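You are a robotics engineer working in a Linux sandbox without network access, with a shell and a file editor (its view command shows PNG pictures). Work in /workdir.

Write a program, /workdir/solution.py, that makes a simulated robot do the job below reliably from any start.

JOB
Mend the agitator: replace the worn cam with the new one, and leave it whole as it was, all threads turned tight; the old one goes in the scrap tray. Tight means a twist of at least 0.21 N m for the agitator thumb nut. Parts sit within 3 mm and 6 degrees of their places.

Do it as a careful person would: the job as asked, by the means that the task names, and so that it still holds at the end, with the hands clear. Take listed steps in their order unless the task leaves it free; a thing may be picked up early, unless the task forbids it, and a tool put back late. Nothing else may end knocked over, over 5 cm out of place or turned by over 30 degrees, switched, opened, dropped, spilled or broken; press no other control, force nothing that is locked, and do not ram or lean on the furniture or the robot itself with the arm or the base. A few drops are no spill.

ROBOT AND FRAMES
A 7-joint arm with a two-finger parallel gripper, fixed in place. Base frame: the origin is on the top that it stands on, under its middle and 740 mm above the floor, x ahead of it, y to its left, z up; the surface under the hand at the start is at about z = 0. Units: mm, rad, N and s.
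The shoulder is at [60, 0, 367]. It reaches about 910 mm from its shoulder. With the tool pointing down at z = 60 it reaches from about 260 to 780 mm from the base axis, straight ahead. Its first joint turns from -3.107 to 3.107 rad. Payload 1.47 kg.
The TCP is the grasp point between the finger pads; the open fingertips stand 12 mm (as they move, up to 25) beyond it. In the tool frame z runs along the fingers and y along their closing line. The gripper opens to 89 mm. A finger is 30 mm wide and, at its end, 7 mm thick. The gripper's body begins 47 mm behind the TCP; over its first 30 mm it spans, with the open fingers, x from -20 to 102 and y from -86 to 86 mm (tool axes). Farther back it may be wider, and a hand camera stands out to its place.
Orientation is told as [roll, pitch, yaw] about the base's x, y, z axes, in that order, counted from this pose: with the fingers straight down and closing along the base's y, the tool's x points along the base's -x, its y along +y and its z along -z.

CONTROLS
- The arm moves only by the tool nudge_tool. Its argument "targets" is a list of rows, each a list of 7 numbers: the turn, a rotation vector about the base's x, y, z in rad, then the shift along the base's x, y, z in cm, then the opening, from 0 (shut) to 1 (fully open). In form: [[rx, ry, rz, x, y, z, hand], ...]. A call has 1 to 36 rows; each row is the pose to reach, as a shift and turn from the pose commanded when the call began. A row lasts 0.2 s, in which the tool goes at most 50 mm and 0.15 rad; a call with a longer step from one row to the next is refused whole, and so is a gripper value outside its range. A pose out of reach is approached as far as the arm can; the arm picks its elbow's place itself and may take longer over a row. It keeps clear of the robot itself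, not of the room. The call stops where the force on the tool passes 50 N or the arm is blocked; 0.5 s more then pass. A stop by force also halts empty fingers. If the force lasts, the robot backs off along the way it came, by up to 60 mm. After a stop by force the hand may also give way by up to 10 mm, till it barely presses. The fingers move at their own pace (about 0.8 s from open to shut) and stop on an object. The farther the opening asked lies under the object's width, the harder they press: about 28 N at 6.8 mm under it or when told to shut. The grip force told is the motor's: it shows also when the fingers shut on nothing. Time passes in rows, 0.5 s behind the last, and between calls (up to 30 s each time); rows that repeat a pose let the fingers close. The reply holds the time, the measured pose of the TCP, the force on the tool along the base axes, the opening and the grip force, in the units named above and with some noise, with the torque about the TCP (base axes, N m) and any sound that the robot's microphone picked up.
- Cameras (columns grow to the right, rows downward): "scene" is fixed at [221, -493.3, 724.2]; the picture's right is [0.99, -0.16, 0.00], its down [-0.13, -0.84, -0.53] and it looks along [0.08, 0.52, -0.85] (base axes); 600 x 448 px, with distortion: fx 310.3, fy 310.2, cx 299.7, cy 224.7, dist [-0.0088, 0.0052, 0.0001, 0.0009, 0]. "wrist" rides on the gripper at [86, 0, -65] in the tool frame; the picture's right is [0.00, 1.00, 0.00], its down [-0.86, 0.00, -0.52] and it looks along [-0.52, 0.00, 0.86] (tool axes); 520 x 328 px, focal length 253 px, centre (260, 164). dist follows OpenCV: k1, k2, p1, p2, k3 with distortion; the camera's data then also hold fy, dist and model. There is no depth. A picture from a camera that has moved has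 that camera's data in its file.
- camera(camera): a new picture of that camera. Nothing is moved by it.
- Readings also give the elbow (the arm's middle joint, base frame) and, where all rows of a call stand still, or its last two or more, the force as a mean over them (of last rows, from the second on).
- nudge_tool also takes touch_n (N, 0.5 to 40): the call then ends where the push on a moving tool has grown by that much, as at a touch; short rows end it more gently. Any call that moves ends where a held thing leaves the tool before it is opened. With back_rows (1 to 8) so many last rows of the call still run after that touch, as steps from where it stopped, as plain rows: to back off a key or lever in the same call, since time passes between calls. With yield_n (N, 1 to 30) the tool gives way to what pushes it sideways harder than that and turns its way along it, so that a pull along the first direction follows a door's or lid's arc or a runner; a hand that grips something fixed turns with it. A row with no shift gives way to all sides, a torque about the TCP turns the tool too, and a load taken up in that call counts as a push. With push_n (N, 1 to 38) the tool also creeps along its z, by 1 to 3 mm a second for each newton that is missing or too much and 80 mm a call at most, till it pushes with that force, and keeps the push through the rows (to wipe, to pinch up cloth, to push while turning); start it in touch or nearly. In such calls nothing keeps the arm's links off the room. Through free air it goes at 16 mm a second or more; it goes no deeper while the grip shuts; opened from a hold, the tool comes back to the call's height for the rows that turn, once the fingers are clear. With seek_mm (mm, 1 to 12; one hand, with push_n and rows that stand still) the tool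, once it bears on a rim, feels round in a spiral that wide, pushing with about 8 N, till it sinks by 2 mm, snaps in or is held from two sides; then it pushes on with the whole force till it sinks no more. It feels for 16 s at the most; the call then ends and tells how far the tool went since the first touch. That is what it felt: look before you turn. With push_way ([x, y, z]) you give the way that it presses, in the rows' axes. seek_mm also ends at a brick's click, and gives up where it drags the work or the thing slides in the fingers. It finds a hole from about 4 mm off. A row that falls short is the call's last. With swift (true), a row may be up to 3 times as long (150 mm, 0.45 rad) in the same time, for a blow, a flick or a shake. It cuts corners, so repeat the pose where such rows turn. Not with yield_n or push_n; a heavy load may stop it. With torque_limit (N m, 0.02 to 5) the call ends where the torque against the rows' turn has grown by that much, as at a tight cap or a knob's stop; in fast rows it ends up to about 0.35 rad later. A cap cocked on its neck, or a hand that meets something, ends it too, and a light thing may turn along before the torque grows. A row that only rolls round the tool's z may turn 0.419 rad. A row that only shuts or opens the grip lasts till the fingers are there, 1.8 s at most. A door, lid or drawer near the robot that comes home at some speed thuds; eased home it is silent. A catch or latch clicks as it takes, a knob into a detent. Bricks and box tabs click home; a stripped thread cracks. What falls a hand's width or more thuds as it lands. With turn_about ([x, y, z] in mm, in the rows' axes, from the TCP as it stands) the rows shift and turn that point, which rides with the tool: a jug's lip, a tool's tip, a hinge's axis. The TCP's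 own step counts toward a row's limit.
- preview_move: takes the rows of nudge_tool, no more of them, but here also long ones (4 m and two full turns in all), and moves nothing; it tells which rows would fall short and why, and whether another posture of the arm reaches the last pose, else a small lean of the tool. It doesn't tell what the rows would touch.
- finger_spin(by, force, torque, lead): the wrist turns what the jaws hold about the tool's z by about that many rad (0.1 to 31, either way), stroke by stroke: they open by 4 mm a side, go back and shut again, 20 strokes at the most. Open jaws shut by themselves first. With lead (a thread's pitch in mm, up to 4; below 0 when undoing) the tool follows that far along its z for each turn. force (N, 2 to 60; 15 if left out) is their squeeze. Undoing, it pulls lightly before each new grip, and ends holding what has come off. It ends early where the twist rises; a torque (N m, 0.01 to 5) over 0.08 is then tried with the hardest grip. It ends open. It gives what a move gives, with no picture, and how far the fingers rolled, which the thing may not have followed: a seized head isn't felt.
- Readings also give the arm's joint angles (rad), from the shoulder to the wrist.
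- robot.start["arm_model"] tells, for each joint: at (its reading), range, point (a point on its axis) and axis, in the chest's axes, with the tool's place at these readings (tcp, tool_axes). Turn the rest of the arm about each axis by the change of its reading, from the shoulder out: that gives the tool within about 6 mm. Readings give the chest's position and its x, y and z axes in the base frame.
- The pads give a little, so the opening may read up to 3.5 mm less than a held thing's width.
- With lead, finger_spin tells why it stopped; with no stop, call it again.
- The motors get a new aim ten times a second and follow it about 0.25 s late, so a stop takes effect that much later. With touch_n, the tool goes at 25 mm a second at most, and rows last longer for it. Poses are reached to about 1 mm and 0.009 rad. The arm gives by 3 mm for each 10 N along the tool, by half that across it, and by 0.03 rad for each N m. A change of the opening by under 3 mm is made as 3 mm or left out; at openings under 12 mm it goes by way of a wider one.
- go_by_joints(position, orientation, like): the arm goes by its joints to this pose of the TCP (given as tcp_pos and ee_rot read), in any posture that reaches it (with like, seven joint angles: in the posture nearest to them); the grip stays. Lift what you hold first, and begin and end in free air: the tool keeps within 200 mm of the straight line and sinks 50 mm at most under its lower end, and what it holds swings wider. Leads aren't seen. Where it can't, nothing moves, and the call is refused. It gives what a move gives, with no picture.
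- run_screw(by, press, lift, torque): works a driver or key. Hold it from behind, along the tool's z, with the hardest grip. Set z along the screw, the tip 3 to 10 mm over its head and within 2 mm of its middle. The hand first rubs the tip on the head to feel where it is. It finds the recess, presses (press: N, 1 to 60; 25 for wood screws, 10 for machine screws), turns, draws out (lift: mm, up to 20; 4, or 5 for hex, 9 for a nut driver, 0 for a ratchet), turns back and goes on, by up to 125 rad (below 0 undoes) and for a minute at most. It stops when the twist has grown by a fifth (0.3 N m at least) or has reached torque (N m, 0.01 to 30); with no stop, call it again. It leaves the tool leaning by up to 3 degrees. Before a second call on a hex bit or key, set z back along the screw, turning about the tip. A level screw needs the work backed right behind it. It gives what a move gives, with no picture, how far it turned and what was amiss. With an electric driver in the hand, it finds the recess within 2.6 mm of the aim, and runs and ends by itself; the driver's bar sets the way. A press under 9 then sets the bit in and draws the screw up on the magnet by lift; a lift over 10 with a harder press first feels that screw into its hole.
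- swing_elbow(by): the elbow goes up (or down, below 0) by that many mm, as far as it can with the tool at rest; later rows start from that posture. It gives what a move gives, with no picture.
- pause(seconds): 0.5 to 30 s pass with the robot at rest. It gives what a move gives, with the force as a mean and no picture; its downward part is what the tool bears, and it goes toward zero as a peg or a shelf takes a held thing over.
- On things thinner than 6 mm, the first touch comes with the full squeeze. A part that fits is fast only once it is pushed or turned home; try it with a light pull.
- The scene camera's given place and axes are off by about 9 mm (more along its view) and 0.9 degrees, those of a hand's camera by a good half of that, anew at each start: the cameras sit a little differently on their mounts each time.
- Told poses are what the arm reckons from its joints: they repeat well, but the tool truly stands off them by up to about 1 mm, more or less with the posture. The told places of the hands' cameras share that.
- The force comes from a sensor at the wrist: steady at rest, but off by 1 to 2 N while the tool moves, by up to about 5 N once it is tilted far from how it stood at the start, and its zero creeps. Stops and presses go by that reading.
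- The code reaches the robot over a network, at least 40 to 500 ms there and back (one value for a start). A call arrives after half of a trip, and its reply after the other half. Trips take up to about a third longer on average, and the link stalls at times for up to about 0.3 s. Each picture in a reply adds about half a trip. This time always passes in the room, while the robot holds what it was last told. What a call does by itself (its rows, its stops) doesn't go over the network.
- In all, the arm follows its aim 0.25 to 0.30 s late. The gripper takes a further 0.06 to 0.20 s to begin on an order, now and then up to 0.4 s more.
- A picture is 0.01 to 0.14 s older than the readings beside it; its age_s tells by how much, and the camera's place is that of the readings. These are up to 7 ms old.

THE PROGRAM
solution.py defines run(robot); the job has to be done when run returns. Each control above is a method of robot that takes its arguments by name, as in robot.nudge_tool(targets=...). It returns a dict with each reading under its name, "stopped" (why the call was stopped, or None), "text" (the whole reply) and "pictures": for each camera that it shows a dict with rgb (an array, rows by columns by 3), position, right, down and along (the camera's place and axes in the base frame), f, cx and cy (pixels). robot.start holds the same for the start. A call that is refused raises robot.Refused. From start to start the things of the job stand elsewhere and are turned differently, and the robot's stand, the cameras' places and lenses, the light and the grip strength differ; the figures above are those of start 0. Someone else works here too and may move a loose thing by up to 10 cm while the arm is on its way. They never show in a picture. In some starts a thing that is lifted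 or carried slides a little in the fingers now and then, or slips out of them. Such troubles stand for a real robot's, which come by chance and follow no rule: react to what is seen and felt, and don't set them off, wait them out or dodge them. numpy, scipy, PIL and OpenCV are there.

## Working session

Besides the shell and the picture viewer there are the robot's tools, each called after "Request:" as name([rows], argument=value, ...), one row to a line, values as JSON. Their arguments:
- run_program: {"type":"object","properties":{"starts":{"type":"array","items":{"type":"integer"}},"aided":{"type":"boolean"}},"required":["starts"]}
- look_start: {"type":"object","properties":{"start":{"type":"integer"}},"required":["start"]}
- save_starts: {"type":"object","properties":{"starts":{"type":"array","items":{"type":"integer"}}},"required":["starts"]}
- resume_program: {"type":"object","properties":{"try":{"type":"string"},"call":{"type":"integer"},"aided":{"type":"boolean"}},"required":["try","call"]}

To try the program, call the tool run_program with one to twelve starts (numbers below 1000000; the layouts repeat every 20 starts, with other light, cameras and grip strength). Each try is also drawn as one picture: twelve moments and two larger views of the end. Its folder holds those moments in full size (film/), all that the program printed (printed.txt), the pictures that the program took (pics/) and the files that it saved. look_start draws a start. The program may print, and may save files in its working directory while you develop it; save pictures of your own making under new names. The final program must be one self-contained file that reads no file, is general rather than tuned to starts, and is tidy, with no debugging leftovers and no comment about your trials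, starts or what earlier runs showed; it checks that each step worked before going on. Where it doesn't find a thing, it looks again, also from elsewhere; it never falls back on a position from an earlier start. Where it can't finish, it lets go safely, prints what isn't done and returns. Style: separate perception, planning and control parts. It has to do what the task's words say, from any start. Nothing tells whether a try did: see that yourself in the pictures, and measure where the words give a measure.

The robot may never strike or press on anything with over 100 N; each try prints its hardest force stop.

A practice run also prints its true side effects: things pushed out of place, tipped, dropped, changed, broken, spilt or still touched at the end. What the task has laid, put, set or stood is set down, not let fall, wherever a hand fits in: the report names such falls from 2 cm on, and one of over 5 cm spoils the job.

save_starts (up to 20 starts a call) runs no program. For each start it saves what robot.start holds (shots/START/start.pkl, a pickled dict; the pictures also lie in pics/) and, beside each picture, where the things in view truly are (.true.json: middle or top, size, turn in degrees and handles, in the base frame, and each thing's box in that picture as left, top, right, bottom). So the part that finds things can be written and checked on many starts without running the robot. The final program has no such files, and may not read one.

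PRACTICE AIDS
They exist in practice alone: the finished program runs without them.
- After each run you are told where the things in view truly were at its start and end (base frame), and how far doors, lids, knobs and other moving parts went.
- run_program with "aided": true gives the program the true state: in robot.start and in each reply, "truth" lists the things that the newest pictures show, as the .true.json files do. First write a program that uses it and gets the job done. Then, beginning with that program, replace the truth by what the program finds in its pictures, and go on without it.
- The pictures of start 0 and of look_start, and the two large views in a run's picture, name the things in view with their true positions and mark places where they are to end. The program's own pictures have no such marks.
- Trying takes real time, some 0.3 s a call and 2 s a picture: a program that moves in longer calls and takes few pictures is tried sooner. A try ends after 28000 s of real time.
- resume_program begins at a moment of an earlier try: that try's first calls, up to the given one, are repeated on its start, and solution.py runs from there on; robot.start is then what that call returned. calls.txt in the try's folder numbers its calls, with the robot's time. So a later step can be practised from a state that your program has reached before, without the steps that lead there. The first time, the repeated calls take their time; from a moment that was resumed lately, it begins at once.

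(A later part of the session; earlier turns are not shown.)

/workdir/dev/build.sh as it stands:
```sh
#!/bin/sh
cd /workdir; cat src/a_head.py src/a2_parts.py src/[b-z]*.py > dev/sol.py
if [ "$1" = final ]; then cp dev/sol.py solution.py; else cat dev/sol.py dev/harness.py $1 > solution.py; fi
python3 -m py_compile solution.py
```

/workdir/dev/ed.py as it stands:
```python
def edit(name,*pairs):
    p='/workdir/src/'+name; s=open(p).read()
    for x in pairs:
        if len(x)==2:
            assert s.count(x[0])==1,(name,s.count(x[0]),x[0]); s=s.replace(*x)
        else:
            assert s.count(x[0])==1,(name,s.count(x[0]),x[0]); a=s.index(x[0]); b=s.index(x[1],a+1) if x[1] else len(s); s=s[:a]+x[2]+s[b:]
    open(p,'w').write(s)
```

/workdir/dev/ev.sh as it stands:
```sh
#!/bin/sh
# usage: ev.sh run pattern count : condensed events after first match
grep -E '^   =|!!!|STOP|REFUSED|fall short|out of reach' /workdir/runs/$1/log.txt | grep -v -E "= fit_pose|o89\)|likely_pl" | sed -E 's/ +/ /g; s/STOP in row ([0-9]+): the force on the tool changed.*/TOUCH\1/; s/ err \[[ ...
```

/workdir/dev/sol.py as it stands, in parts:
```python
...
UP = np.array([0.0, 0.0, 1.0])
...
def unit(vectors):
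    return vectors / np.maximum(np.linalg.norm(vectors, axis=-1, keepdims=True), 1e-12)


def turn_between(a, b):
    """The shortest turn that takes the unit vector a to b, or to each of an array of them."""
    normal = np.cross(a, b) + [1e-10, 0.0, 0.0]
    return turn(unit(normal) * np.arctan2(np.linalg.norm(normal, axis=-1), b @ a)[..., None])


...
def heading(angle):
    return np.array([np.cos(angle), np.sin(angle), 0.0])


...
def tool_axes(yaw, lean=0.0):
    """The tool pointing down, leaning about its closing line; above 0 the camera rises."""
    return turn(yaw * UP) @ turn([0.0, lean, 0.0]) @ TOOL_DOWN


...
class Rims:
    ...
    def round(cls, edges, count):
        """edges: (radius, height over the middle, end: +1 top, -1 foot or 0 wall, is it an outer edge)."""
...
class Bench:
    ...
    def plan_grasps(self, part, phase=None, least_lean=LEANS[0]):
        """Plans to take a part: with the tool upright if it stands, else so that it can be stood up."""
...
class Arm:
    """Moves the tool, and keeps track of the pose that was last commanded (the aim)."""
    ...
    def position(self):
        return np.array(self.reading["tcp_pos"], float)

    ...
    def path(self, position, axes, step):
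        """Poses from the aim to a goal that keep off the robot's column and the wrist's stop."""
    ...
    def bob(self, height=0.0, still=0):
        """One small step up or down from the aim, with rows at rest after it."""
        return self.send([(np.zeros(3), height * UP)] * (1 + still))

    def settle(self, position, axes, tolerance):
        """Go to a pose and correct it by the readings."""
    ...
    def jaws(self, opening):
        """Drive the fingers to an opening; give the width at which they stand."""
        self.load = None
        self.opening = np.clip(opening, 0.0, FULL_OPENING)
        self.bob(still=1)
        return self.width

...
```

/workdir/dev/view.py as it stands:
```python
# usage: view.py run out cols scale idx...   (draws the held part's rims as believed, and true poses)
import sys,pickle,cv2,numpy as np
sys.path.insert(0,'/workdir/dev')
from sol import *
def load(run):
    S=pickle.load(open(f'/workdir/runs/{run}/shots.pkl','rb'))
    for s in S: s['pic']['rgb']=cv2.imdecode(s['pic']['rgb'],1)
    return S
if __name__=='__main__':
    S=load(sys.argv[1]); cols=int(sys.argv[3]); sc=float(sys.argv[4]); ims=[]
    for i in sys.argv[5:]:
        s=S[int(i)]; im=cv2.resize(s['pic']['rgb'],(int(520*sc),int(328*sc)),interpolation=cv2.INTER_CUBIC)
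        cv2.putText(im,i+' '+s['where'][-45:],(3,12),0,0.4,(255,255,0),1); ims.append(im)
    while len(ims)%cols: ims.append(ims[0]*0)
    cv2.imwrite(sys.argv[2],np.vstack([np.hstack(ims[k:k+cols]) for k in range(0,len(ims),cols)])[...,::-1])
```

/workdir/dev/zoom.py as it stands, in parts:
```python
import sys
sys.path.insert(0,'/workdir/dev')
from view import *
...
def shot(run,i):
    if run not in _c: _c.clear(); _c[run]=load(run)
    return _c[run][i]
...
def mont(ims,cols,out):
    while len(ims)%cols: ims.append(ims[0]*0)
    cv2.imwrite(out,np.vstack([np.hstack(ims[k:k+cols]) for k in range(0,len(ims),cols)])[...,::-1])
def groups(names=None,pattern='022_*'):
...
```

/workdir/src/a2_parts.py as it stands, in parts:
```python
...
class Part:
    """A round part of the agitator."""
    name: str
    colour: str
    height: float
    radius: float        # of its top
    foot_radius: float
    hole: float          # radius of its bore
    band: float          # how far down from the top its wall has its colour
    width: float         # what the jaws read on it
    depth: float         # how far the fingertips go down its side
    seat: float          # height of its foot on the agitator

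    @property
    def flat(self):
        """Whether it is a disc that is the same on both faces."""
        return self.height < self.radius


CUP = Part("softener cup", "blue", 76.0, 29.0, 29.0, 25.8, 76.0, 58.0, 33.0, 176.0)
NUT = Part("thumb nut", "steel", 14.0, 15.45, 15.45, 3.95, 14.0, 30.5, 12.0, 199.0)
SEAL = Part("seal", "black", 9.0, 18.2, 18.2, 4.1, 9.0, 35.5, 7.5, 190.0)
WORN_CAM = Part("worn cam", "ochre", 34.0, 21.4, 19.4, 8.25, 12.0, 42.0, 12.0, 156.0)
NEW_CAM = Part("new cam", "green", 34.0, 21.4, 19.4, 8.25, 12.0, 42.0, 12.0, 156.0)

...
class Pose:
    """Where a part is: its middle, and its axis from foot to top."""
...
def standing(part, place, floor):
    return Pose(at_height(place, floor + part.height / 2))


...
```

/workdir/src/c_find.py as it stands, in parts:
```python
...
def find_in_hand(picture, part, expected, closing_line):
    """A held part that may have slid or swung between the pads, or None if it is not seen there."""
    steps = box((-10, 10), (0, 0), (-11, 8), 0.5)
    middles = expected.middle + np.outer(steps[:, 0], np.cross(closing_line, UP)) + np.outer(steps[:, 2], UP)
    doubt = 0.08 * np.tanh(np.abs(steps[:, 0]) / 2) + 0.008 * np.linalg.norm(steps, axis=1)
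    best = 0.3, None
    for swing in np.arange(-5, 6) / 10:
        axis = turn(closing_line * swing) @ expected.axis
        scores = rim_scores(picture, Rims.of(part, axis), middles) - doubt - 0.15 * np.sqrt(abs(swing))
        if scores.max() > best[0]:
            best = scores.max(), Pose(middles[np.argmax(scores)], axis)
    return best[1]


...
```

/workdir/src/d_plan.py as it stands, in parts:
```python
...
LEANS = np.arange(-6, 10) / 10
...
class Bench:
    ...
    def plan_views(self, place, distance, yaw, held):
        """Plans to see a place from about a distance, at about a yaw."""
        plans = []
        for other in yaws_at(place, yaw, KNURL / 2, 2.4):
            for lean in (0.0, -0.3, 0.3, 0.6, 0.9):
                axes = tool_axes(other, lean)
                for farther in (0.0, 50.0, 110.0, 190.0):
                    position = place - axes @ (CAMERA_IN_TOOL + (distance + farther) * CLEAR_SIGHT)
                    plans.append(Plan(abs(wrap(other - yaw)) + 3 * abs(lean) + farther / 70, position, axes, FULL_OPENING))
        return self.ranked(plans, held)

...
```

View /tmp/a.png

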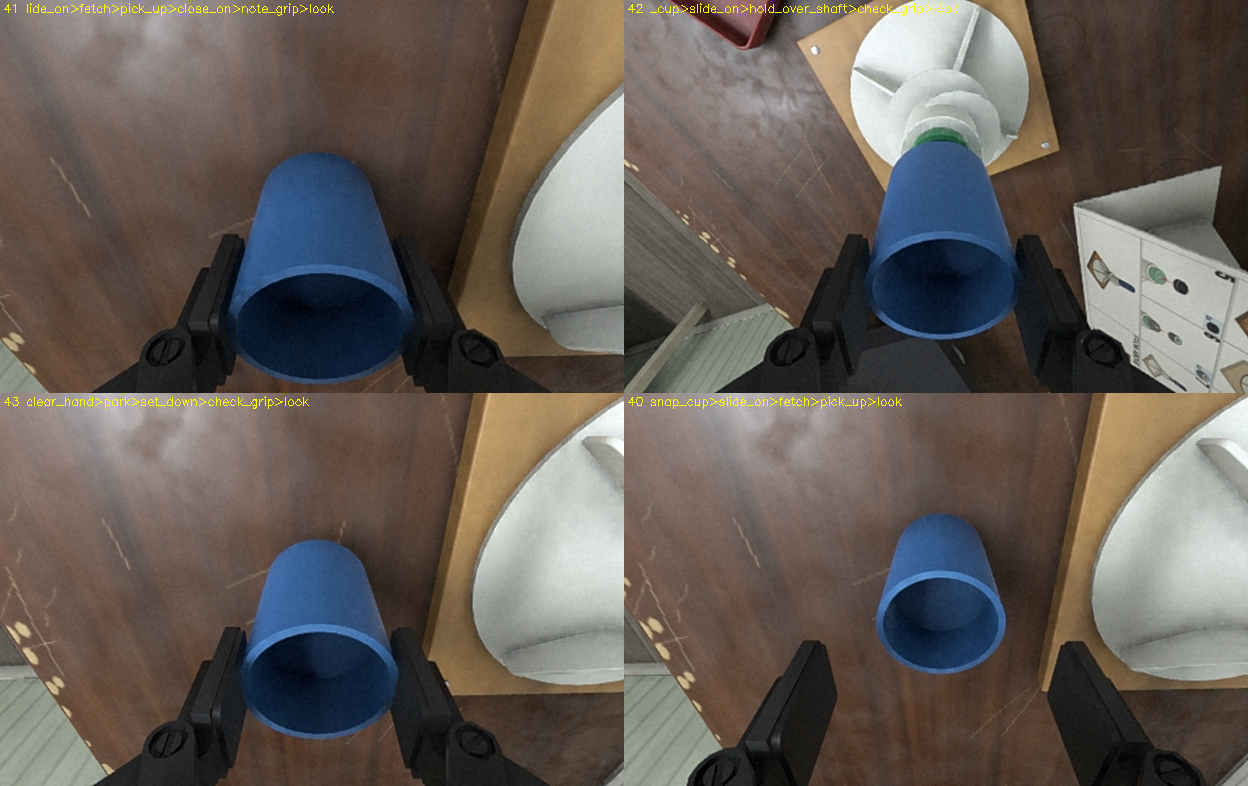

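```bash
cd /workdir && cat > /tmp/z.py <<'E'
import sys; sys.path.insert(0,'/workdir/dev')
from zoom import *
ims=[]
for run,idx in (('026_start102',(11,14,15,16)),('026_start103',(11,14,15,16))):
    for i in idx:
        s=shot(run,i); im=s['pic']['rgb'][130:290,180:340]
        im=cv2.resize((255*(im/255)**0.6).astype(np.uint8),(320,320),interpolation=cv2.INTER_CUBIC)
        cv2.putText(im,f"{run[-3:]} {i} {s['where'][-25:]}",(2,11),0,0.4,(255,255,0),1); ims.append(im)
mont(ims,4,'/tmp/a.png')
E
python3 /tmp/z.py; grep -E 'heard' runs/026_start102/log.txt | cut -c1-60,150-260; sed -n 150,168p runs/026_start102/log.txt | cut -c1-200
```

```text
#36 t55.1 remove>lift_off>draw_up>rise>move p[317.6, -559.7,
#424 t735.7 snap_cup>slide_on>lower p[318.1, -560.7, 240.6] on the tool changed by as much as was asked; th heard: snap
#125 t248.8 remove>lift_off>unscrew_nut>regrip_nut>jaws>bob p[317.6, -560.4, 231.8] y0.321 F[0.3, -0.4, 0.9] Mz-0.01 w30.4/28.3 q3 -0.164 q7 1.616 
#126 t254.9 remove>lift_off>unscrew_nut>screw p[317.4, -559.7, 232.2] y-2.189 F[3.2, -1.2, 0.8] Mz0.0 w30.4/27.6 q3 0.532 q7 -1.89 
#127 t256.2 remove>lift_off>unscrew_nut>holds_fast>bob p[317.4, -559.8, 235.3] y-2.196 F[-0.1, -0.5, 0.4] Mz-0.01 w30.4/27.4 q3 0.531 q7 -1.885 
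   = holds_fast  False   0.0s 
#128 t257.1 remove>lift_off>unscrew_nut>note_grip>look>bob p[317.5, -559.8, 235.3] y-2.196 F[0.2, -0.4, 0.4] Mz0.0 w30.4/27.5 q3 0.531 q7 -1.885 
#129 PIC 11 remove>lift_off>unscrew_nut>note_grip>look
   = find_standing thumb nut [ 316.73 -560.92  215.5 ] ax[0. 0. 1.]   0.0s sc0.77
   = fit_pose thumb nut [ 316.91 -560.82  215.47] ax[-0. -0.  1.]   0.0s 
#130 t258.6 remove>lift_off>draw_up>rise>move p[317.1, -560.0, 256.0] y-2.196 F[0.2, -0.8, 0.6] Mz-0.01 w30.4/28.1 q3 0.536 q7 -1.897 
#131 PREVIEW remove>park>set_down>approach>can_reach every row is in reach
#132 t262.9 remove>park>set_down>approach>travel>move p[397.3, -371.2, 253.2] y2.311 F[0.2, -0.4, 0.4] Mz-0.01 w30.4/28.2 q3 0.36 q7 0.059 
#133 t264.6 remove>park>set_down>approach>travel>move p[398.2, -370.8, 70.3] y2.314 F[0.0, -0.6, 0.3] Mz0.0 w30.4/28.1 q3 0.265 q7 0.213 
   = approach  Plan(c2.1 [ 398.33 -370.98   30.91] yaw2.31 lean0.00 o42)   0.2s 
#134 t265.5 remove>park>set_down>check_grip>look>bob p[398.2, -370.6, 70.7] y2.314 F[0.3, -0.4, 0.6] Mz-0.01 w30.4/27.3 q3 0.265 q7 0.213 
#135 PIC 12 remove>park>set_down>check_grip>look
   = find_in_hand thumb nut [ 397.41 -369.71   50.87] ax[-0.   -0.01  1.  ]   0.4s 
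#136 t268.4 remove>park>set_down>lower p[398.5, -371.1, 33.2] y2.314 F[0.3, -0.3, 0.5] Mz0.0 w30.4/27.9 q3 0.237 q7 0.253 
#137 t270.8 remove>park>set_down>lower p[398.9, -371.0, 26.5] y2.314 F[0.2, -0.3, 1.3] Mz0.0 w30.4/28.5 q3 0.227 q7 0.257 STOP in row 9: the force on the tool changed by as much as was asked; th
#138 t272.3 remove>park>set_down>let_go>jaws>bob p[398.9, -371.0, 26.5] y2.314 F[0.0, -0.5, 1.2] Mz0.0 w42.0/0.1 q3 0.227 q7 0.257 
```

View /tmp/a.png

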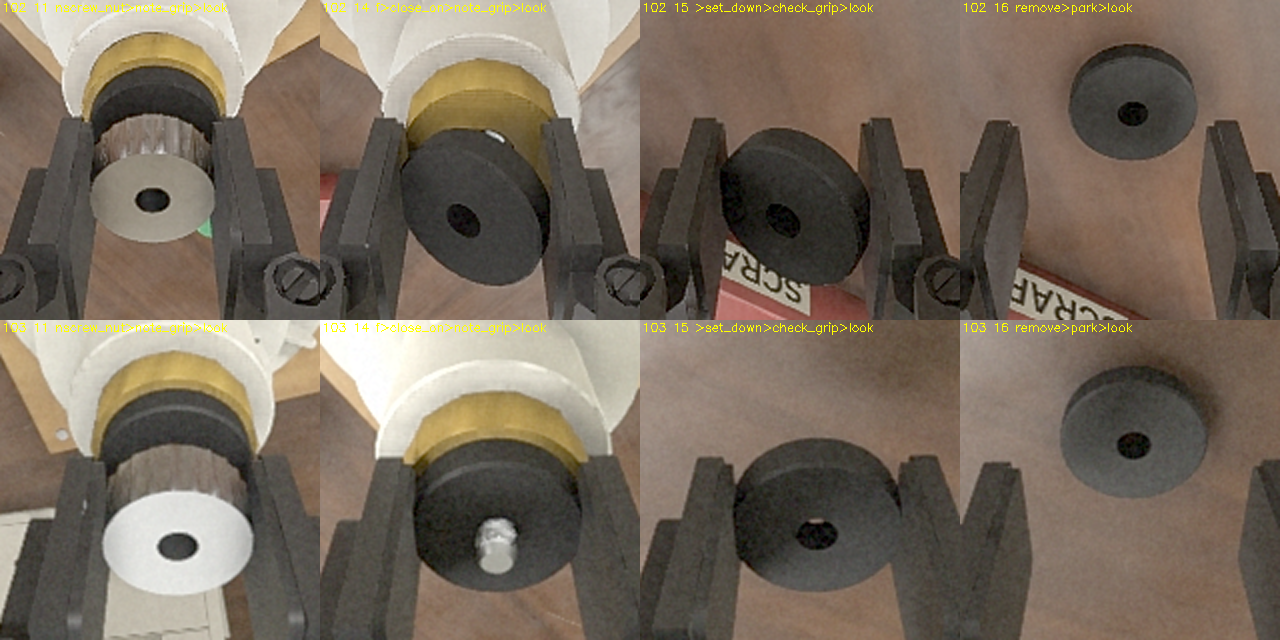

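```bash
cd /workdir && cat > solution.py <<'E'
import numpy as np
def run(robot):
    def show(tag,r):
        print(tag,r['time'],r['tcp_pos'],r['force'],r['moment'],r['grip_width'],r['grasp_force'],r['stopped'])
    def truth():
        r=robot.camera(camera='wrist')
        for t in r['truth']:
            if 'seal' in t['name'] or 'worn' in t['name']: print('   ',t['name'],t['centre'],t.get('yaw'),t.get('tilt'),t.get('size'))
    show('s',robot.start); truth()
    o=23.5/89
    show('close',robot.nudge_tool(targets=[[0]*6+[o]]*2)); truth()
    for k in range(4):
        show('bob',robot.nudge_tool(targets=[[0]*6+[o]])); truth()
E
```

```text
(no output)
```

Request:
resume_program(try="026_start102", call=146, aided=true)

```text
start 102: the program ran to its end; ended at 289 s after 11 calls; force stops 0; side effects: ag seal is still touched; picture: runs/027_start102/film.png
truly, at the start (base frame, mm): agitator base middle [318.0, -560.0, 86.0], turned -90.0 degrees; agitator auger middle [318.0, -560.0, 131.0], turned -90.0 degrees; new cam middle [232.0, -766.0, 17.0], turned -20.0 degrees; softener cup middle [318.0, -560.0, 214.0], turned -90.0 degrees; scrap top [279.0, -259.0, 4.0], turned -55.0 degrees
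truly, at the end (base frame, mm): agitator base middle [318.0, -560.0, 86.0], turned -90.0 degrees; agitator auger middle [318.0, -559.0, 131.0], turned -90.0 degrees; new cam middle [232.0, -766.0, 17.0], turned -20.0 degrees; agitator seal middle [318.0, -560.0, 195.0], turned -90.0 degrees; agitator thumb nut middle [398.0, -370.0, 7.0], turned -47.0 degrees; softener cup middle [122.0, -559.0, 38.0], turned -108.0 degrees; worn cam middle [318.0, -560.0, 173.0], turned -90.0 degrees; scrap top [279.0, -259.0, 4.0], turned -55.0 degrees; scrap tray middle [279.0, -259.0, 15.0], turned -55.0 degrees; leaflet middle [610.0, -869.0, 133.0], turned -101.0 degrees
s 282.2 [317.9, -560.0, 215.7] [0.4, -0.5, 0.9] [0.08, 0.06, 0.0] 60.0 0.1 None
    agitator seal [318.0, -560.0, 195.0] -90.0 0 [38.0, 36.0, 9.0]
    worn cam [318.0, -560.0, 173.0] -90.0 0 [44.0, 42.0, 34.0]
close 284.1 [317.6, -560.0, 216.9] [0.2, -0.6, 2.8] [0.04, 0.02, 0.0] 36.0 28.0 None
    agitator seal [318.0, -560.0, 195.0] -90.0 0 [38.0, 36.0, 9.0]
    worn cam [318.0, -560.0, 173.0] -90.0 0 [44.0, 42.0, 34.0]
bob 285.2 [317.6, -560.0, 216.9] [0.8, -1.2, 2.8] [0.08, 0.09, -0.01] 36.0 28.2 None
    agitator seal [318.0, -560.0, 195.0] -90.0 0 [38.0, 36.0, 9.0]
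    worn cam [318.0, -560.0, 173.0] -90.0 0 [44.0, 42.0, 34.0]
bob 286.2 [317.6, -560.0, 216.9] [0.6, -0.9, 3.2] [0.04, 0.08, 0.0] 36.0 28.2 None
    agitator seal [318.0, -560.0, 195.0] -90.0 0 [38.0, 36.0, 9.0]
    worn cam [318.0, -560.0, 173.0] -90.0 0 [44.0, 42.0, 34.0]
bob 287.3 [317.6, -560.0, 216.9] [0.5, -1.0, 3.0] [0.06, 0.05, 0.01] 36.0 27.3 None
    agitator seal [318.0, -560.0, 195.0] -90.0 0 [38.0, 36.0, 9.0]
    worn cam [318.0, -560.0, 173.0] -90.0 0 [44.0, 42.0, 34.0]
bob 288.4 [317.6, -560.0, 216.9] [0.6, -0.7, 3.1] [0.03, 0.07, 0.0] 36.0 28.2 None
    agitator seal [318.0, -560.0, 195.0] -90.0 0 [38.0, 36.0, 9.0]
    worn cam [318.0, -560.0, 173.0] -90.0 0 [44.0, 42.0, 34.0]
```

```bash
cd /workdir && ls runs | cut -c1-3 | sort | uniq -c | tr '\n' ' '; echo; grep -l 'passed its limit' runs/*/log.txt runs/*/printed.txt 2>/dev/null | tr '\n' ' '; echo; grep -H 'passed its limit' runs/*/log.txt runs/*/printed.txt | sed -E 's/ q3.*STOP//' | cut -c1-240 | head -30; grep -H -E 'find_in_hand seal|find_standing seal None' runs/02[3-6]*/log.txt | grep None | cut -c1-140
```

```text
      1 002       1 003       1 004       1 005       1 006       1 007       1 008       1 009       1 010       1 011       1 012       7 013       2 014      12 015       1 016       1 017       1 018       1 019       1 020       1 021      12 022       4 023       6 024       8 025      12 026       1 027 
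runs/021_start4/log.txt runs/022_start20/log.txt runs/022_start31/log.txt runs/026_start102/log.txt runs/007_start0/printed.txt runs/021_start4/printed.txt runs/022_start20/printed.txt runs/022_start31/printed.txt 
runs/021_start4/log.txt:#340 t617.8 screw_nut>start_nut>fetch>pick_up>go_over>travel>move p[669.1, -310.0, 253.8] y-2.164 F[0.0, 0.1, 1.3] Mz0.0 w40.0/0.0 in row 2: the force on the tool passed its limit at 317 N (the read
runs/021_start4/log.txt:!!! TROUBLE Trouble the arm was stopped stopped in row 2: the force on the tool passed its limit at 317 N (the readings are from after the stop); the commanded pose is now the measured one screw_nut>start_nut>fetch>p
runs/021_start4/log.txt:#477 t821.2 screw_nut>start_nut>fetch>pick_up>go_over>travel>move p[659.3, -362.5, 222.4] y-2.168 F[-2.0, 1.5, 3.5] Mz0.01 w23.5/0.2 in row 3: the force on the tool passed its limit at 50 N (the readi
runs/021_start4/log.txt:!!! TROUBLE Trouble the arm was stopped stopped in row 3: the force on the tool passed its limit at 50 N (the readings are from after the stop); the commanded pose is now the measured one screw_nut>start_nut>fetch>pi
runs/021_start4/log.txt:!!! TROUBLE Trouble the arm was stopped stopped in row 3: the force on the tool passed its limit at 50 N (the readings are from after the stop); the commanded pose is now the measured one 
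runs/022_start20/log.txt:#244 t429.4 views_of>look_at>travel>move p[679.7, 8.3, 377.9] y-1.286 F[-0.3, 0.2, 0.3] Mz0.0 w88.8/0.5 in row 9: the force on the tool passed its limit at 124 N (the read
runs/022_start20/log.txt:!!! TROUBLE Trouble the arm was stopped stopped in row 9: the force on the tool passed its limit at 124 N (the readings are from after the stop); the commanded pose is now the measured one views_of>look_at>travel>mo
runs/022_start31/log.txt:#244 t411.6 views_of>look_at>travel>move p[370.4, 494.8, 328.8] y2.178 F[0.2, -0.2, 0.3] Mz0.0 w88.8/0.0 in row 14: the force on the tool passed its limit at 101 N (the rea
runs/022_start31/log.txt:!!! TROUBLE Trouble the arm was stopped stopped in row 14: the force on the tool passed its limit at 101 N (the readings are from after the stop); the commanded pose is now the measured one views_of>look_at>travel>m
runs/026_start102/log.txt:#148 t285.4 remove>lift_off>close_on>note_grip>look>bob p[319.2, -558.6, 218.9] y2.206 F[1.5, 2.5, 5.4] Mz0.0 w34.8/26.5 in row 1: the force on the tool passed its limit at 121 N (the read
runs/007_start0/printed.txt:move  [370.  60.  21.] t 164.4 p [369.7, 58.5, 32.9] r [0.01, 0.002, -2.203] F [0.4, -0.2, 0.4] M [0.02, 0.05, 0.0] w 35.0 28.1  stopped in row 6: the force on the tool passed its limit at 
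runs/021_start4/printed.txt:Stopped: the arm was stopped stopped in row 3: the force on the tool passed its limit at 50 N (the readings are from after the stop); the commanded pose is now the measured one. Not done: tighten the thumb nut; p
runs/022_start20/printed.txt:softener cup [ 380. -142.] ([615.0, -109.0, 29.0], 90); thumb nut [503. -62.] ([517.0, -70.0, 7.0], 180); seal [371. -60.] ([180.0, -20.0, 5.0], 0); the arm was stopped stopped in row 9: the force on the tool pa
runs/022_start31/printed.txt:softener cup [ 407. -125.] ([482.0, -232.0, 38.0], 0); thumb nut [349.  26.] ([322.0, 107.0, 23.0], 180); seal [380.  29.] ([395.0, 27.0, 28.0], 23); the arm was stopped stopped in row 14: the force on the tool 
runs/026_start102/log.txt:   = find_standing seal None   0.0s sc0.20
runs/026_start102/log.txt:   = find_in_hand seal None   0.3s 
runs/026_start108/log.txt:   = find_standing seal None   0.0s sc0.04
runs/026_start109/log.txt:   = find_standing seal None   0.0s sc0.06
```

```bash
cd /workdir && cat > dev/x6.py <<'E'

def run(robot):
    import time
    arm=Arm(robot); rng=np.random.default_rng(1)
    p0,y0=arm.position,arm.yaw
    arm.opening=60
    out=[]
    def truth():
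        r=robot.camera(camera='wrist')
        return [(t['centre'],t.get('yaw'),t.get('tilt')) for t in r['truth'] if 'seal' in t['name']]
    for k in range(N):
        dz=rng.uniform(*DZ); dy=rng.uniform(-.3,.3)
        try:
            arm.settle(p0+[*rng.uniform(-.5,.5,2),dz],tool_axes(y0+dy),1.0)
            z=arm.position[2]
            w=arm.jaws(OPEN); s1=arm.reading['stopped']; f=arm.reading['force']; z1=arm.position[2]
            s2=arm.bob(still=5)
            out.append((k,round(z,1),round(z1,1),w,arm.width,f[2],arm.reading['grasp_force']))
            if s1 or s2:
                print('STOP',out[-1],s1,arm.reading['stopped'],truth()); break
            arm.jaws(50)
            if arm.reading['stopped']: print('STOP open',out[-1],arm.reading['stopped'],truth()); break
        except Trouble as e: print(k,e); break
    a=np.array(out); np.set_printoptions(precision=1,suppress=True,linewidth=200)
    print(len(a),'cycles',truth()); print(np.percentile(a,[0,10,50,90,100],axis=0))
E
(cat dev/sol.py dev/x6.py; echo "N=150; DZ=(-0.5,1.0); OPEN=23.5") > solution.py
```

```text
(no output)
```

Request:
resume_program(try="026_start102", call=146, aided=true)

```text
start 102: the program ran to its end; ended at 602 s after 218 calls; force stops 1, the hardest at 74 N; side effects: ag worn is still touched; picture: runs/028_start102/film.png
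truly, at the start (base frame, mm): agitator base middle [318.0, -560.0, 86.0], turned -90.0 degrees; agitator auger middle [318.0, -560.0, 131.0], turned -90.0 degrees; new cam middle [232.0, -766.0, 17.0], turned -20.0 degrees; softener cup middle [318.0, -560.0, 214.0], turned -90.0 degrees; scrap top [279.0, -259.0, 4.0], turned -55.0 degrees
truly, at the end (base frame, mm): agitator base middle [318.0, -560.0, 86.0], turned -90.0 degrees; agitator auger middle [318.0, -560.0, 131.0], turned -90.0 degrees; new cam middle [232.0, -766.0, 17.0], turned -20.0 degrees; agitator seal middle [460.0, -735.0, 63.0], turned -61.0 degrees; agitator thumb nut middle [398.0, -370.0, 7.0], turned -47.0 degrees; softener cup middle [122.0, -559.0, 38.0], turned -108.0 degrees; worn cam middle [318.0, -560.0, 173.0], turned -66.0 degrees; scrap top [279.0, -259.0, 4.0], turned -55.0 degrees; scrap tray middle [279.0, -259.0, 15.0], turned -55.0 degrees; leaflet middle [610.0, -869.0, 133.0], turned -101.0 degrees
STOP (53, np.float64(216.0), np.float64(216.7), 35.7, 23.5, 2.7, 0.1) None stopped in row 2: the force on the tool passed its limit at 74 N (the readings are from after the stop); the commanded pose is now the measured one [([343.0, -591.0, 195.0], 136.0, 89)]
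54 cycles [([394.0, -670.0, 48.0], 123.0, 100)]
[[  0.  214.6 216.6  35.1  23.5   1.1   0.1]
 [  5.3 215.4 216.7  35.1  35.1   1.4  27.5]
 [ 26.5 215.9 216.9  36.   36.    3.   27.9]
 [ 47.7 216.7 217.1  36.5  36.5   3.8  28.2]
 [ 53.  217.1 217.3  36.8  36.8   4.3  28.8]]
```

```bash
cd /workdir && sed -i 's/still=5/still=15/' dev/x6.py && (cat dev/sol.py dev/x6.py; echo "N=200; DZ=(1.8,3.0); OPEN=23.5") > solution.py
```

```text
(no output)
```

Request:
resume_program(try="026_start102", call=146, aided=true)

```text
start 102: the program ran to its end; ended at 1873 s after 809 calls; force stops 0; side effects: none; picture: runs/029_start102/film.png
truly, at the start (base frame, mm): agitator base middle [318.0, -560.0, 86.0], turned -90.0 degrees; agitator auger middle [318.0, -560.0, 131.0], turned -90.0 degrees; new cam middle [232.0, -766.0, 17.0], turned -20.0 degrees; softener cup middle [318.0, -560.0, 214.0], turned -90.0 degrees; scrap top [279.0, -259.0, 4.0], turned -55.0 degrees
truly, at the end (base frame, mm): agitator base middle [318.0, -560.0, 86.0], turned -90.0 degrees; agitator auger middle [318.0, -559.0, 131.0], turned -90.0 degrees; new cam middle [232.0, -766.0, 17.0], turned -20.0 degrees; agitator seal middle [319.0, -559.0, 195.0], turned -94.0 degrees; agitator thumb nut middle [398.0, -370.0, 7.0], turned -47.0 degrees; softener cup middle [122.0, -559.0, 38.0], turned -108.0 degrees; worn cam middle [318.0, -559.0, 173.0], turned -100.0 degrees; scrap top [279.0, -259.0, 4.0], turned -55.0 degrees; scrap tray middle [279.0, -259.0, 15.0], turned -55.0 degrees; leaflet middle [610.0, -869.0, 133.0], turned -101.0 degrees
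200 cycles [([319.0, -559.0, 195.0], -94.0, 0)]
[[  0.  216.7 216.9  34.8  34.8  -0.1  27.1]
 [ 19.9 217.4 217.6  35.1  35.1   0.5  27.4]
 [ 99.5 218.1 218.3  36.5  36.5   1.1  27.9]
 [179.1 218.7 218.9  36.8  36.8   1.7  28.3]
 [199.  219.4 219.5  36.8  36.8   2.3  28.8]]
```

```bash
cd /workdir && (cat dev/sol.py dev/x6.py; echo "N=200; DZ=(-0.5,1.0); OPEN=34.5") > solution.py
```

```text
(no output)
```

Request:
resume_program(try="026_start102", call=146, aided=true)

```text
start 102: the program ran to its end; ended at 354 s after 38 calls; force stops 0; side effects: ag worn is still touched; picture: runs/030_start102/film.png
truly, at the start (base frame, mm): agitator base middle [318.0, -560.0, 86.0], turned -90.0 degrees; agitator auger middle [318.0, -560.0, 131.0], turned -90.0 degrees; new cam middle [232.0, -766.0, 17.0], turned -20.0 degrees; softener cup middle [318.0, -560.0, 214.0], turned -90.0 degrees; scrap top [279.0, -259.0, 4.0], turned -55.0 degrees
truly, at the end (base frame, mm): agitator base middle [318.0, -560.0, 86.0], turned -90.0 degrees; agitator auger middle [318.0, -560.0, 131.0], turned -90.0 degrees; new cam middle [232.0, -766.0, 17.0], turned -20.0 degrees; agitator seal middle [328.0, -557.0, 208.0], turned -46.0 degrees; agitator thumb nut middle [398.0, -370.0, 7.0], turned -47.0 degrees; softener cup middle [122.0, -559.0, 38.0], turned -108.0 degrees; worn cam middle [318.0, -559.0, 173.0], turned -103.0 degrees; scrap top [279.0, -259.0, 4.0], turned -55.0 degrees; scrap tray middle [279.0, -259.0, 15.0], turned -55.0 degrees; leaflet middle [610.0, -869.0, 133.0], turned -101.0 degrees
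STOP (8, np.float64(216.3), np.float64(216.8), 37.1, 33.9, 2.5, 0.1) None stopped in row 13: the held thing left the tool; the commanded pose is now the measured one [([328.0, -557.0, 208.0], -46.0, 90)]
9 cycles [([328.0, -557.0, 208.0], -46.0, 90)]
[[  0.  215.2 216.5  36.   33.9   0.9   0.1]
 [  0.8 215.4 216.6  36.4  35.6   1.1   2.8]
 [  4.  216.  216.6  37.1  36.8   2.5   5.9]
 [  7.2 216.3 216.9  37.2  37.2   3.7   7.9]
 [  8.  216.4 216.9  37.7  37.7   3.8   7.9]]
```

```bash
cd /workdir && cat > dev/t_rise.py <<'E'
import re,glob,sys,numpy as np
for d in sorted(glob.glob('/workdir/runs/'+sys.argv[1])):
    prev=None; res={}
    for l in open(d+'/log.txt'):
        m=re.match(r'#\d+ t\S+ (\S+) p\[(.*?)\] y\S+ F\[(.*?)\] Mz\S+ w([\d.]+)/([\d.]+)',l)
        if not m: continue
        w=m[1]; z=float(m[2].split(',')[2]); fz=float(m[3].split(',')[2]); wd=float(m[4]); g=float(m[5])
        if w.endswith('jaws>bob') and g>15 and prev[2]<15 and wd>5:
            key=('nut' if wd<33 else 'seal' if wd<39 else 'cam' if wd<50 else 'cup')+('^' if z>150 else '_')
            res.setdefault(key,[]).append((fz-prev[1],z-prev[0],z))
        prev=(z,fz,g)
    print(d[-12:],'  '.join(f'{k} dF{max(v)[0]:.1f} dz{max(v)[1]:.1f} z{max(v)[2]:.1f}' for k,v in res.items() if 'cup' not in k))
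E
python3 dev/t_rise.py '026*'; grep -E 'screw_nut>screw' runs/026_start102/log.txt | cut -c1-120; grep -E 'unscrew_nut>screw' runs/026_start102/log.txt | head -3 | cut -c1-150
```

```text
026_start100 nut^ dF1.5 dz0.1 z225.6  seal^ dF0.1 dz0.0 z215.5  cam^ dF-0.1 dz0.1 z202.1  cam_ dF0.3 dz0.0 z45.6  seal_ dF0.3 dz0.1 z26.5  nut_ dF-0.1 dz0.2 z26.5
026_start101 nut^ dF1.5 dz0.0 z225.5  seal^ dF0.5 dz0.4 z215.2  cam^ dF0.2 dz0.1 z202.1  cam_ dF-0.1 dz-0.1 z46.0  seal_ dF0.4 dz0.3 z26.8  nut_ dF0.0 dz-0.3 z25.7
026_start102 nut^ dF2.2 dz-0.2 z225.8  seal^ dF2.3 dz1.1 z217.0  cam^ dF0.8 dz1.1 z201.8  cam_ dF0.7 dz0.2 z46.1  seal_ dF-0.1 dz0.1 z26.5  nut_ dF0.2 dz0.0 z26.6
026_start103 nut^ dF1.7 dz0.0 z226.1  seal^ dF0.5 dz-0.1 z215.3  cam^ dF0.2 dz0.0 z202.1  cam_ dF0.2 dz-0.2 z45.6  seal_ dF0.3 dz0.1 z26.6  nut_ dF0.1 dz0.1 z25.9
026_start104 nut^ dF0.5 dz0.1 z225.8  seal^ dF0.5 dz0.3 z215.8  cam^ dF0.1 dz0.2 z201.5  cam_ dF0.2 dz0.1 z46.0  seal_ dF0.4 dz0.0 z26.5  nut_ dF-0.1 dz-0.3 z27.0
026_start105 nut^ dF2.1 dz-0.3 z226.9  seal^ dF0.7 dz0.2 z215.9  cam^ dF0.4 dz0.9 z201.9  cam_ dF0.1 dz0.0 z45.5  seal_ dF0.2 dz0.2 z26.2  nut_ dF0.5 dz1.3 z27.9
026_start106 nut^ dF1.1 dz-0.2 z225.9  seal^ dF0.1 dz1.0 z215.6  cam^ dF-0.4 dz0.1 z201.7  cam_ dF0.2 dz0.0 z45.6  seal_ dF0.7 dz0.3 z26.3  nut_ dF0.2 dz-0.1 z26.6
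026_start107 nut^ dF1.4 dz0.0 z225.8  seal^ dF0.3 dz0.1 z215.4  cam^ dF0.4 dz0.3 z201.5  cam_ dF0.2 dz-0.1 z45.1  seal_ dF0.3 dz0.0 z26.7  nut_ dF0.1 dz-0.5 z25.6
026_start108 nut^ dF0.8 dz-0.1 z225.8  seal^ dF0.7 dz0.6 z216.6  cam^ dF0.2 dz0.2 z202.6  cam_ dF0.2 dz0.1 z46.9  seal_ dF0.5 dz0.4 z26.3  nut_ dF0.2 dz0.3 z26.2
026_start109 nut^ dF1.5 dz0.1 z225.6  seal^ dF0.7 dz0.5 z215.5  cam^ dF0.1 dz0.1 z202.3  cam_ dF0.2 dz0.0 z44.6  seal_ dF0.4 dz0.2 z26.4  nut_ dF0.3 dz0.1 z26.9
026_start110 nut^ dF0.6 dz0.2 z228.3  seal^ dF0.2 dz0.4 z216.4  cam^ dF0.6 dz-0.1 z201.6  cam_ dF0.2 dz-0.2 z45.9  seal_ dF0.3 dz0.2 z26.9  nut_ dF0.4 dz-0.4 z25.6
026_start111 nut^ dF4.4 dz0.1 z225.1  seal^ dF0.6 dz0.1 z215.3  cam^ dF0.6 dz0.3 z202.2  cam_ dF0.1 dz0.1 z45.6  seal_ dF0.3 dz0.1 z27.0  nut_ dF0.1 dz-0.2 z26.2
#65 t101.9 remove>lift_off>unscrew_nut>screw p[318.0, -560.0, 227.3] y-2.19 F[2.9, -1.5, 0.4] Mz-0.03 w30.4/27.6 q3 0.53
#72 t120.2 remove>lift_off>unscrew_nut>screw p[317.9, -559.8, 227.4] y-2.192 F[3.0, 0.4, 0.9] Mz-0.02 w30.4/28.3 q3 0.55
#80 t139.5 remove>lift_off>unscrew_nut>screw p[318.0, -560.1, 228.3] y-2.195 F[2.4, -5.6, 0.6] Mz-0.03 w30.4/28.6 q3 0.5
#87 t158.6 remove>lift_off>unscrew_nut>screw p[317.9, -560.2, 228.5] y-2.192 F[1.0, -0.5, 1.1] Mz0.0 w30.4/27.8 q3 0.532
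#96 t178.9 remove>lift_off>unscrew_nut>screw p[317.7, -560.3, 229.8] y-2.189 F[2.5, 0.0, 0.8] Mz-0.03 w30.4/28.1 q3 0.52
#103 t197.3 remove>lift_off>unscrew_nut>screw p[318.0, -559.8, 230.4] y-2.189 F[2.3, -1.0, 0.8] Mz-0.03 w30.4/27.4 q3 0.
#111 t217.0 remove>lift_off>unscrew_nut>screw p[318.1, -559.7, 231.0] y-2.187 F[2.7, -1.2, 0.7] Mz-0.03 w30.4/28.1 q3 0.
#118 t235.3 remove>lift_off>unscrew_nut>screw p[318.2, -559.6, 231.9] y-2.185 F[2.4, -0.3, 1.0] Mz-0.03 w30.4/28.1 q3 0.
#126 t254.9 remove>lift_off>unscrew_nut>screw p[317.4, -559.7, 232.2] y-2.189 F[3.2, -1.2, 0.8] Mz0.0 w30.4/27.6 q3 0.53
#339 t548.4 screw_nut>screw p[318.2, -560.1, 225.7] y0.113 F[0.6, -0.6, 1.3] Mz0.03 w30.4/27.8 q3 -0.405 q7 1.728 
#345 t567.5 screw_nut>screw p[318.6, -559.9, 225.4] y0.113 F[3.9, -4.4, 1.5] Mz0.06 w30.4/28.5 q3 -0.407 q7 1.728 
#351 t587.0 screw_nut>screw p[317.9, -560.0, 225.7] y0.108 F[2.6, -0.6, 1.2] Mz0.03 w30.4/27.8 q3 -0.436 q7 1.721 
#356 t604.8 screw_nut>screw p[317.8, -559.8, 225.6] y0.106 F[2.8, -1.6, 2.3] Mz0.04 w30.4/27.8 q3 -0.431 q7 1.726 
#362 t625.7 screw_nut>screw p[318.9, -560.0, 225.6] y0.106 F[2.8, -6.8, 1.3] Mz0.04 w30.4/28.3 q3 -0.424 q7 1.731 
#367 t644.1 screw_nut>screw p[317.9, -559.9, 225.7] y0.106 F[2.4, -1.0, 1.0] Mz0.02 w30.4/28.1 q3 -0.445 q7 1.721 
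#372 t663.2 screw_nut>screw p[318.4, -559.9, 225.5] y0.106 F[2.9, -1.4, 1.3] Mz0.07 w30.4/27.6 q3 -0.426 q7 1.726 
#382 t680.5 screw_nut>screw p[317.2, -559.9, 226.4] y2.923 F[0.8, -1.4, 1.6] Mz-0.05 w30.4/27.6 q3 0.051 q7 -0.904 STOP 
#65 t101.9 remove>lift_off>unscrew_nut>screw p[318.0, -560.0, 227.3] y-2.19 F[2.9, -1.5, 0.4] Mz-0.03 w30.4/27.6 q3 0.539 q7 -1.876 
#72 t120.2 remove>lift_off>unscrew_nut>screw p[317.9, -559.8, 227.4] y-2.192 F[3.0, 0.4, 0.9] Mz-0.02 w30.4/28.3 q3 0.552 q7 -1.871 
#80 t139.5 remove>lift_off>unscrew_nut>screw p[318.0, -560.1, 228.3] y-2.195 F[2.4, -5.6, 0.6] Mz-0.03 w30.4/28.6 q3 0.536 q7 -1.874 
```

```bash
cd /workdir && grep -H -E '= find_(in_hand|standing) .* None' runs/02[346]*/log.txt | cut -c1-150; for r in 026_start108 026_start109; do echo $r; grep -B7 -A14 -m1 'find_standing seal None' runs/$r/log.txt | grep -E '^   =|!!!|PIC' | cut -c1-200; done
```

```text
runs/024_start2/log.txt:   = find_standing new cam None | TRUE [218.0, -846.0, 17.0] y-17.0 t0  0.0s sc0.04
runs/026_start101/log.txt:   = find_in_hand softener cup None   0.5s 
runs/026_start102/log.txt:   = find_standing seal None   0.0s sc0.20
runs/026_start102/log.txt:   = find_in_hand seal None   0.3s 
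runs/026_start108/log.txt:   = find_standing seal None   0.0s sc0.04
runs/026_start109/log.txt:   = find_standing seal None   0.0s sc0.06
026_start108
   = approach  Plan(c-2.4 [640.99  67.46  25.8 ] yaw2.63 lean0.00 o62)   0.2s 
#237 PIC 30 slide_on>fetch>pick_up>look
   = find_standing seal None   0.0s sc0.04
   = approach  Plan(c0.0 [621.43   7.13 390.82] yaw1.26 lean0.00 o89)   0.1s 
#242 PIC 31 slide_on>fetch>pick_up>locate>search>views_of>look_at>look
   = approach  Plan(c0.0 [703.99  74.77 390.82] yaw-3.03 lean0.00 o89)   0.2s 
#246 PIC 32 slide_on>fetch>pick_up>locate>search>views_of>look_at>look
   = approach  Plan(c0.0 [608.13 121.7  390.82] yaw-1.03 lean0.00 o89)   0.2s 
026_start109
   = approach  Plan(c-2.6 [415.54 458.51  25.8 ] yaw-2.22 lean0.00 o62)   0.2s 
#268 PIC 35 slide_on>fetch>pick_up>look
   = find_standing seal None   0.0s sc0.06
   = approach  Plan(c0.0 [353.8  472.99 390.82] yaw-0.23 lean0.00 o89)   0.2s 
#273 PIC 36 slide_on>fetch>pick_up>locate>search>views_of>look_at>look
   = approach  Plan(c0.0 [454.41 508.63 390.82] yaw-2.23 lean0.00 o89)   0.2s 
#277 PIC 37 slide_on>fetch>pick_up>locate>search>views_of>look_at>look
   = approach  Plan(c0.0 [444.94 402.31 390.82] yaw2.05 lean0.00 o89)   0.1s 
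```

```bash
cd /workdir && python3 - <<'E'
import sys; sys.path.insert(0,'dev')
from ed import edit
edit('a2_parts.py',('14.0, 30.5, 12.0, 199.0','14.0, 30.5, 10.3, 199.0'),('35.5, 7.5, 190.0','35.5, 5.4, 190.0'),
 ('"ochre", 34.0, 21.4, 19.4, 8.25, 12.0, 42.0, 12.0','"ochre", 34.0, 21.4, 19.4, 8.25, 12.0, 42.0, 10.5'),
 ('"green", 34.0, 21.4, 19.4, 8.25, 12.0, 42.0, 12.0','"green", 34.0, 21.4, 19.4, 8.25, 12.0, 42.0, 11.0'),
 ('# how far the fingertips go down its side','# how far the fingertips go down its side; they must keep off the part under it'))
edit('c_find.py',('(0, 0), (-11, 8), 0.5)','(0, 0), (-max(0.8 * part.depth, 11), 8), 0.5)'),
 ('0.008 * np.linalg.norm(steps, axis=1)','0.1 * np.tanh(np.linalg.norm(steps, axis=1) / 12)'))
E
dev/build.sh; dev/ev.sh 025_start33 'GYM DROP thumb' 14 220; grep PREVIEW runs/025_start33/log.txt | grep pick_up.approach | tail -5 | cut -c1-260
cat > dev/t_skirt.py <<'E'
import sys; sys.path.insert(0,'/workdir/dev')
from zoom import *
seen=set()
for run,part,g,b,far,near in groups(['seal']):
    if run in seen: continue
    seen.add(run); out=[]
    b.poses={WORN_CAM:standing(WORN_CAM,b.board.middle,156)}
    for k in range(4):
        for da in (0,0.3,0.5):
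            a=b.board.yaw+k*np.pi/2+da
            b.poses[NUT]=Pose(b.board.middle+85*heading(a)+float(sys.argv[1])*UP,unit(UP+0.36*heading(a)))
            pl=b.plan_grasps(NUT)
            out.append(f'{len(pl)}:{pl[0].cost:.0f}' if pl else '-')
    print(run,b.board.middle,*out)
E
python3 dev/t_skirt.py 29
```

```text
!!! GYM DROP thumb nut [409.2, -389.0, 255.5]
!!! TROUBLE Trouble a part slipped out of the fingers remove>park>set_down>approach>travel>move>take_reply
 = find_anyhow thumb nut (0.473, [ 187.29 -440.79 3.66] ax[-0.7 -0.12 0.71]) | TRUE [399.0, -393.0, 28.0] y-108.0 t22 
 = find_anyhow thumb nut (0.445, [ 187.66 -442.02 6.42] ax[ 0.96 0.19 -0.23]) 
 = find_anyhow thumb nut (0.262, [ 211.21 -530.08 7.52] ax[-0.84 -0.16 0.52]) 
 = find_anyhow thumb nut (0.402, [ 217.36 -599.27 -3.81] ax[ 0.83 0.17 -0.53]) 
 = find_anyhow thumb nut (0.445, [ 212.49 -606.99 1.07] ax[ 0.19 -0.98 -0.07]) | TRUE [399.0, -393.0, 28.0] y-108.0 t22 
 = find_anyhow thumb nut (0.680, [ 397.85 -394.13 28.34] ax[-0. 0.03 1. ]) 
 = find_anyhow thumb nut (0.826, [ 399.28 -392.14 28.52] ax[-0.22 -0.33 0.92]) | TRUE [399.0, -393.0, 28.0] y-108.0 t22 
 = find_standing seal [ 440.04 -317.02 194.5 ] ax[0. 0. 1.] | TRUE [440.0, -317.0, 195.0] y179.0 t0 sc0.50
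 = approach Plan(c2.1 [ 361.05 -503.08 29.35] yaw2.11 lean-0.00 o47) 
 = find_in_hand seal [ 359.77 -502.44 48.35] ax[0. 0. 1.] | TRUE [360.0, -503.0, 48.0] y158.0 t0 
#222 t379.0 remove>park>set_down>lower p[361.1, -502.9, 25.4] y2.11 F[-0.1, 0.0, 0.2] Mz0.01 w34.7/28.0 q3 -0.065 TOUCH8
 = find_standing seal [ 361.33 -502.96 4.5 ] ax[0. 0. 1.] | TRUE [360.0, -503.0, 5.0] y158.0 t0 sc0.71
 = find_tray ([ 744.17 -177.08] 12, True) 
#267 PREVIEW slide_on>fetch>pick_up>approach>can_reach every row is in reach
#300 PREVIEW slide_on>fetch>pick_up>approach>can_reach every row is in reach
022_start20 [ 318.02 -159.63    0.  ] 10:6 9:120 - 19:6 5:228 - - - 1:158 23:6 13:120 -
022_start21 [267.56 489.76   0.  ] 15:6 8:120 - - 2:142 1:158 25:6 14:121 2:158 18:6 11:121 1:158
022_start22 [ 317.89 -559.87    0.  ] 2:221 5:130 - 23:6 8:227 1:241 25:6 7:142 2:158 - - -
022_start23 [ 490.09 -268.34    0.  ] 8:5 6:120 1:158 22:6 14:121 1:241 21:6 14:121 - - 2:132 1:157
022_start25 [459.66 318.06   0.  ] 8:6 4:142 - 12:6 10:120 1:158 26:6 18:121 1:241 27:6 15:121 -
022_start26 [408.52  40.61   0.  ] 22:6 10:136 1:158 14:6 7:136 2:155 18:6 7:230 - 6:220 6:137 2:155
022_start27 [459.4  317.02   0.  ] 8:6 3:143 1:158 12:6 10:120 1:158 27:6 18:121 1:241 23:6 13:121 -
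022_start28 [535.93 226.99   0.  ] 14:6 7:136 1:158 - 2:136 2:155 21:6 10:137 2:155 14:218 9:137 2:155
022_start29 [509.6  268.62   0.  ] 4:6 2:130 - 13:6 10:120 1:158 23:6 13:121 1:241 25:6 15:121 2:158
022_start30 [408.48  40.87   0.  ] 22:6 8:140 - 14:6 7:136 2:155 18:6 7:230 - 6:220 6:137 2:155
022_start31 [338.21 -29.48   0.  ] 22:6 10:136 2:155 14:6 7:136 2:155 2:229 - - 8:220 8:137 2:155
022_start32 [ 317.89 -259.71    0.  ] 15:6 9:120 - 17:6 1:240 - 19:6 8:142 2:158 22:6 10:120 -
```

```bash
cd /workdir && python3 - <<'E'
import sys; sys.path.insert(0,'dev')
from ed import edit
edit('d_plan.py',('''        plans = []
        for yaw in yaws:
            for lean in LEANS[LEANS >= least_lean]:
                axes = tool_axes(yaw, lean)
''','''        slope = turn_between(UP, pose.axis if 0.15 < pose.tilt < 0.6 else UP)
        plans = []
        for yaw in yaws:
            for lean in LEANS[LEANS >= least_lean]:
                axes = slope @ tool_axes(yaw, lean)
'''))
E
dev/build.sh; python3 dev/t_skirt.py 29; grep -m1 board_yaw runs/025_start33/log.txt
```

```text
022_start20 [ 318.02 -159.63    0.  ] 38:5 26:116 - 77:5 20:221 - - - 3:143 92:5 50:114 3:236
022_start21 [267.56 489.76   0.  ] 45:5 24:117 - 4:124 7:126 - 80:5 40:114 3:144 53:5 28:118 -
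022_start22 [ 317.89 -559.87    0.  ] 7:124 15:120 - 74:5 30:120 2:147 81:5 33:120 1:145 - - -
022_start23 [ 490.09 -268.34    0.  ] 22:5 14:119 3:145 77:5 40:114 1:147 65:5 39:113 3:237 - 5:124 -
022_start25 [459.66 318.06   0.  ] 28:5 8:126 - 36:5 28:116 3:143 71:5 46:113 4:147 71:5 43:114 -
022_start26 [408.52  40.61   0.  ] 78:4 48:12 4:144 44:4 33:11 6:143 67:5 19:217 - 22:111 41:12 6:143
022_start27 [459.4  317.02   0.  ] 28:5 7:126 - 36:5 28:116 3:143 90:5 53:113 4:147 67:5 40:114 -
022_start28 [535.93 226.99   0.  ] 43:4 30:12 1:144 4:124 10:11 3:144 77:5 52:12 6:143 54:6 37:120 5:145
022_start29 [509.6  268.62   0.  ] 15:5 3:123 - 38:5 31:116 3:143 67:5 30:114 3:147 85:5 42:114 4:143
022_start30 [408.48  40.87   0.  ] 73:4 37:12 - 44:4 33:11 6:143 47:5 13:221 - 24:111 43:12 6:143
022_start31 [338.21 -29.48   0.  ] 80:4 52:12 6:142 42:4 34:11 11:143 9:223 - - 23:6 47:12 7:143
022_start32 [ 317.89 -259.71    0.  ] 47:5 28:116 - 40:5 6:223 - 52:5 32:120 4:143 82:5 44:116 -
   = board_yaw  0.000   0.0s 
```

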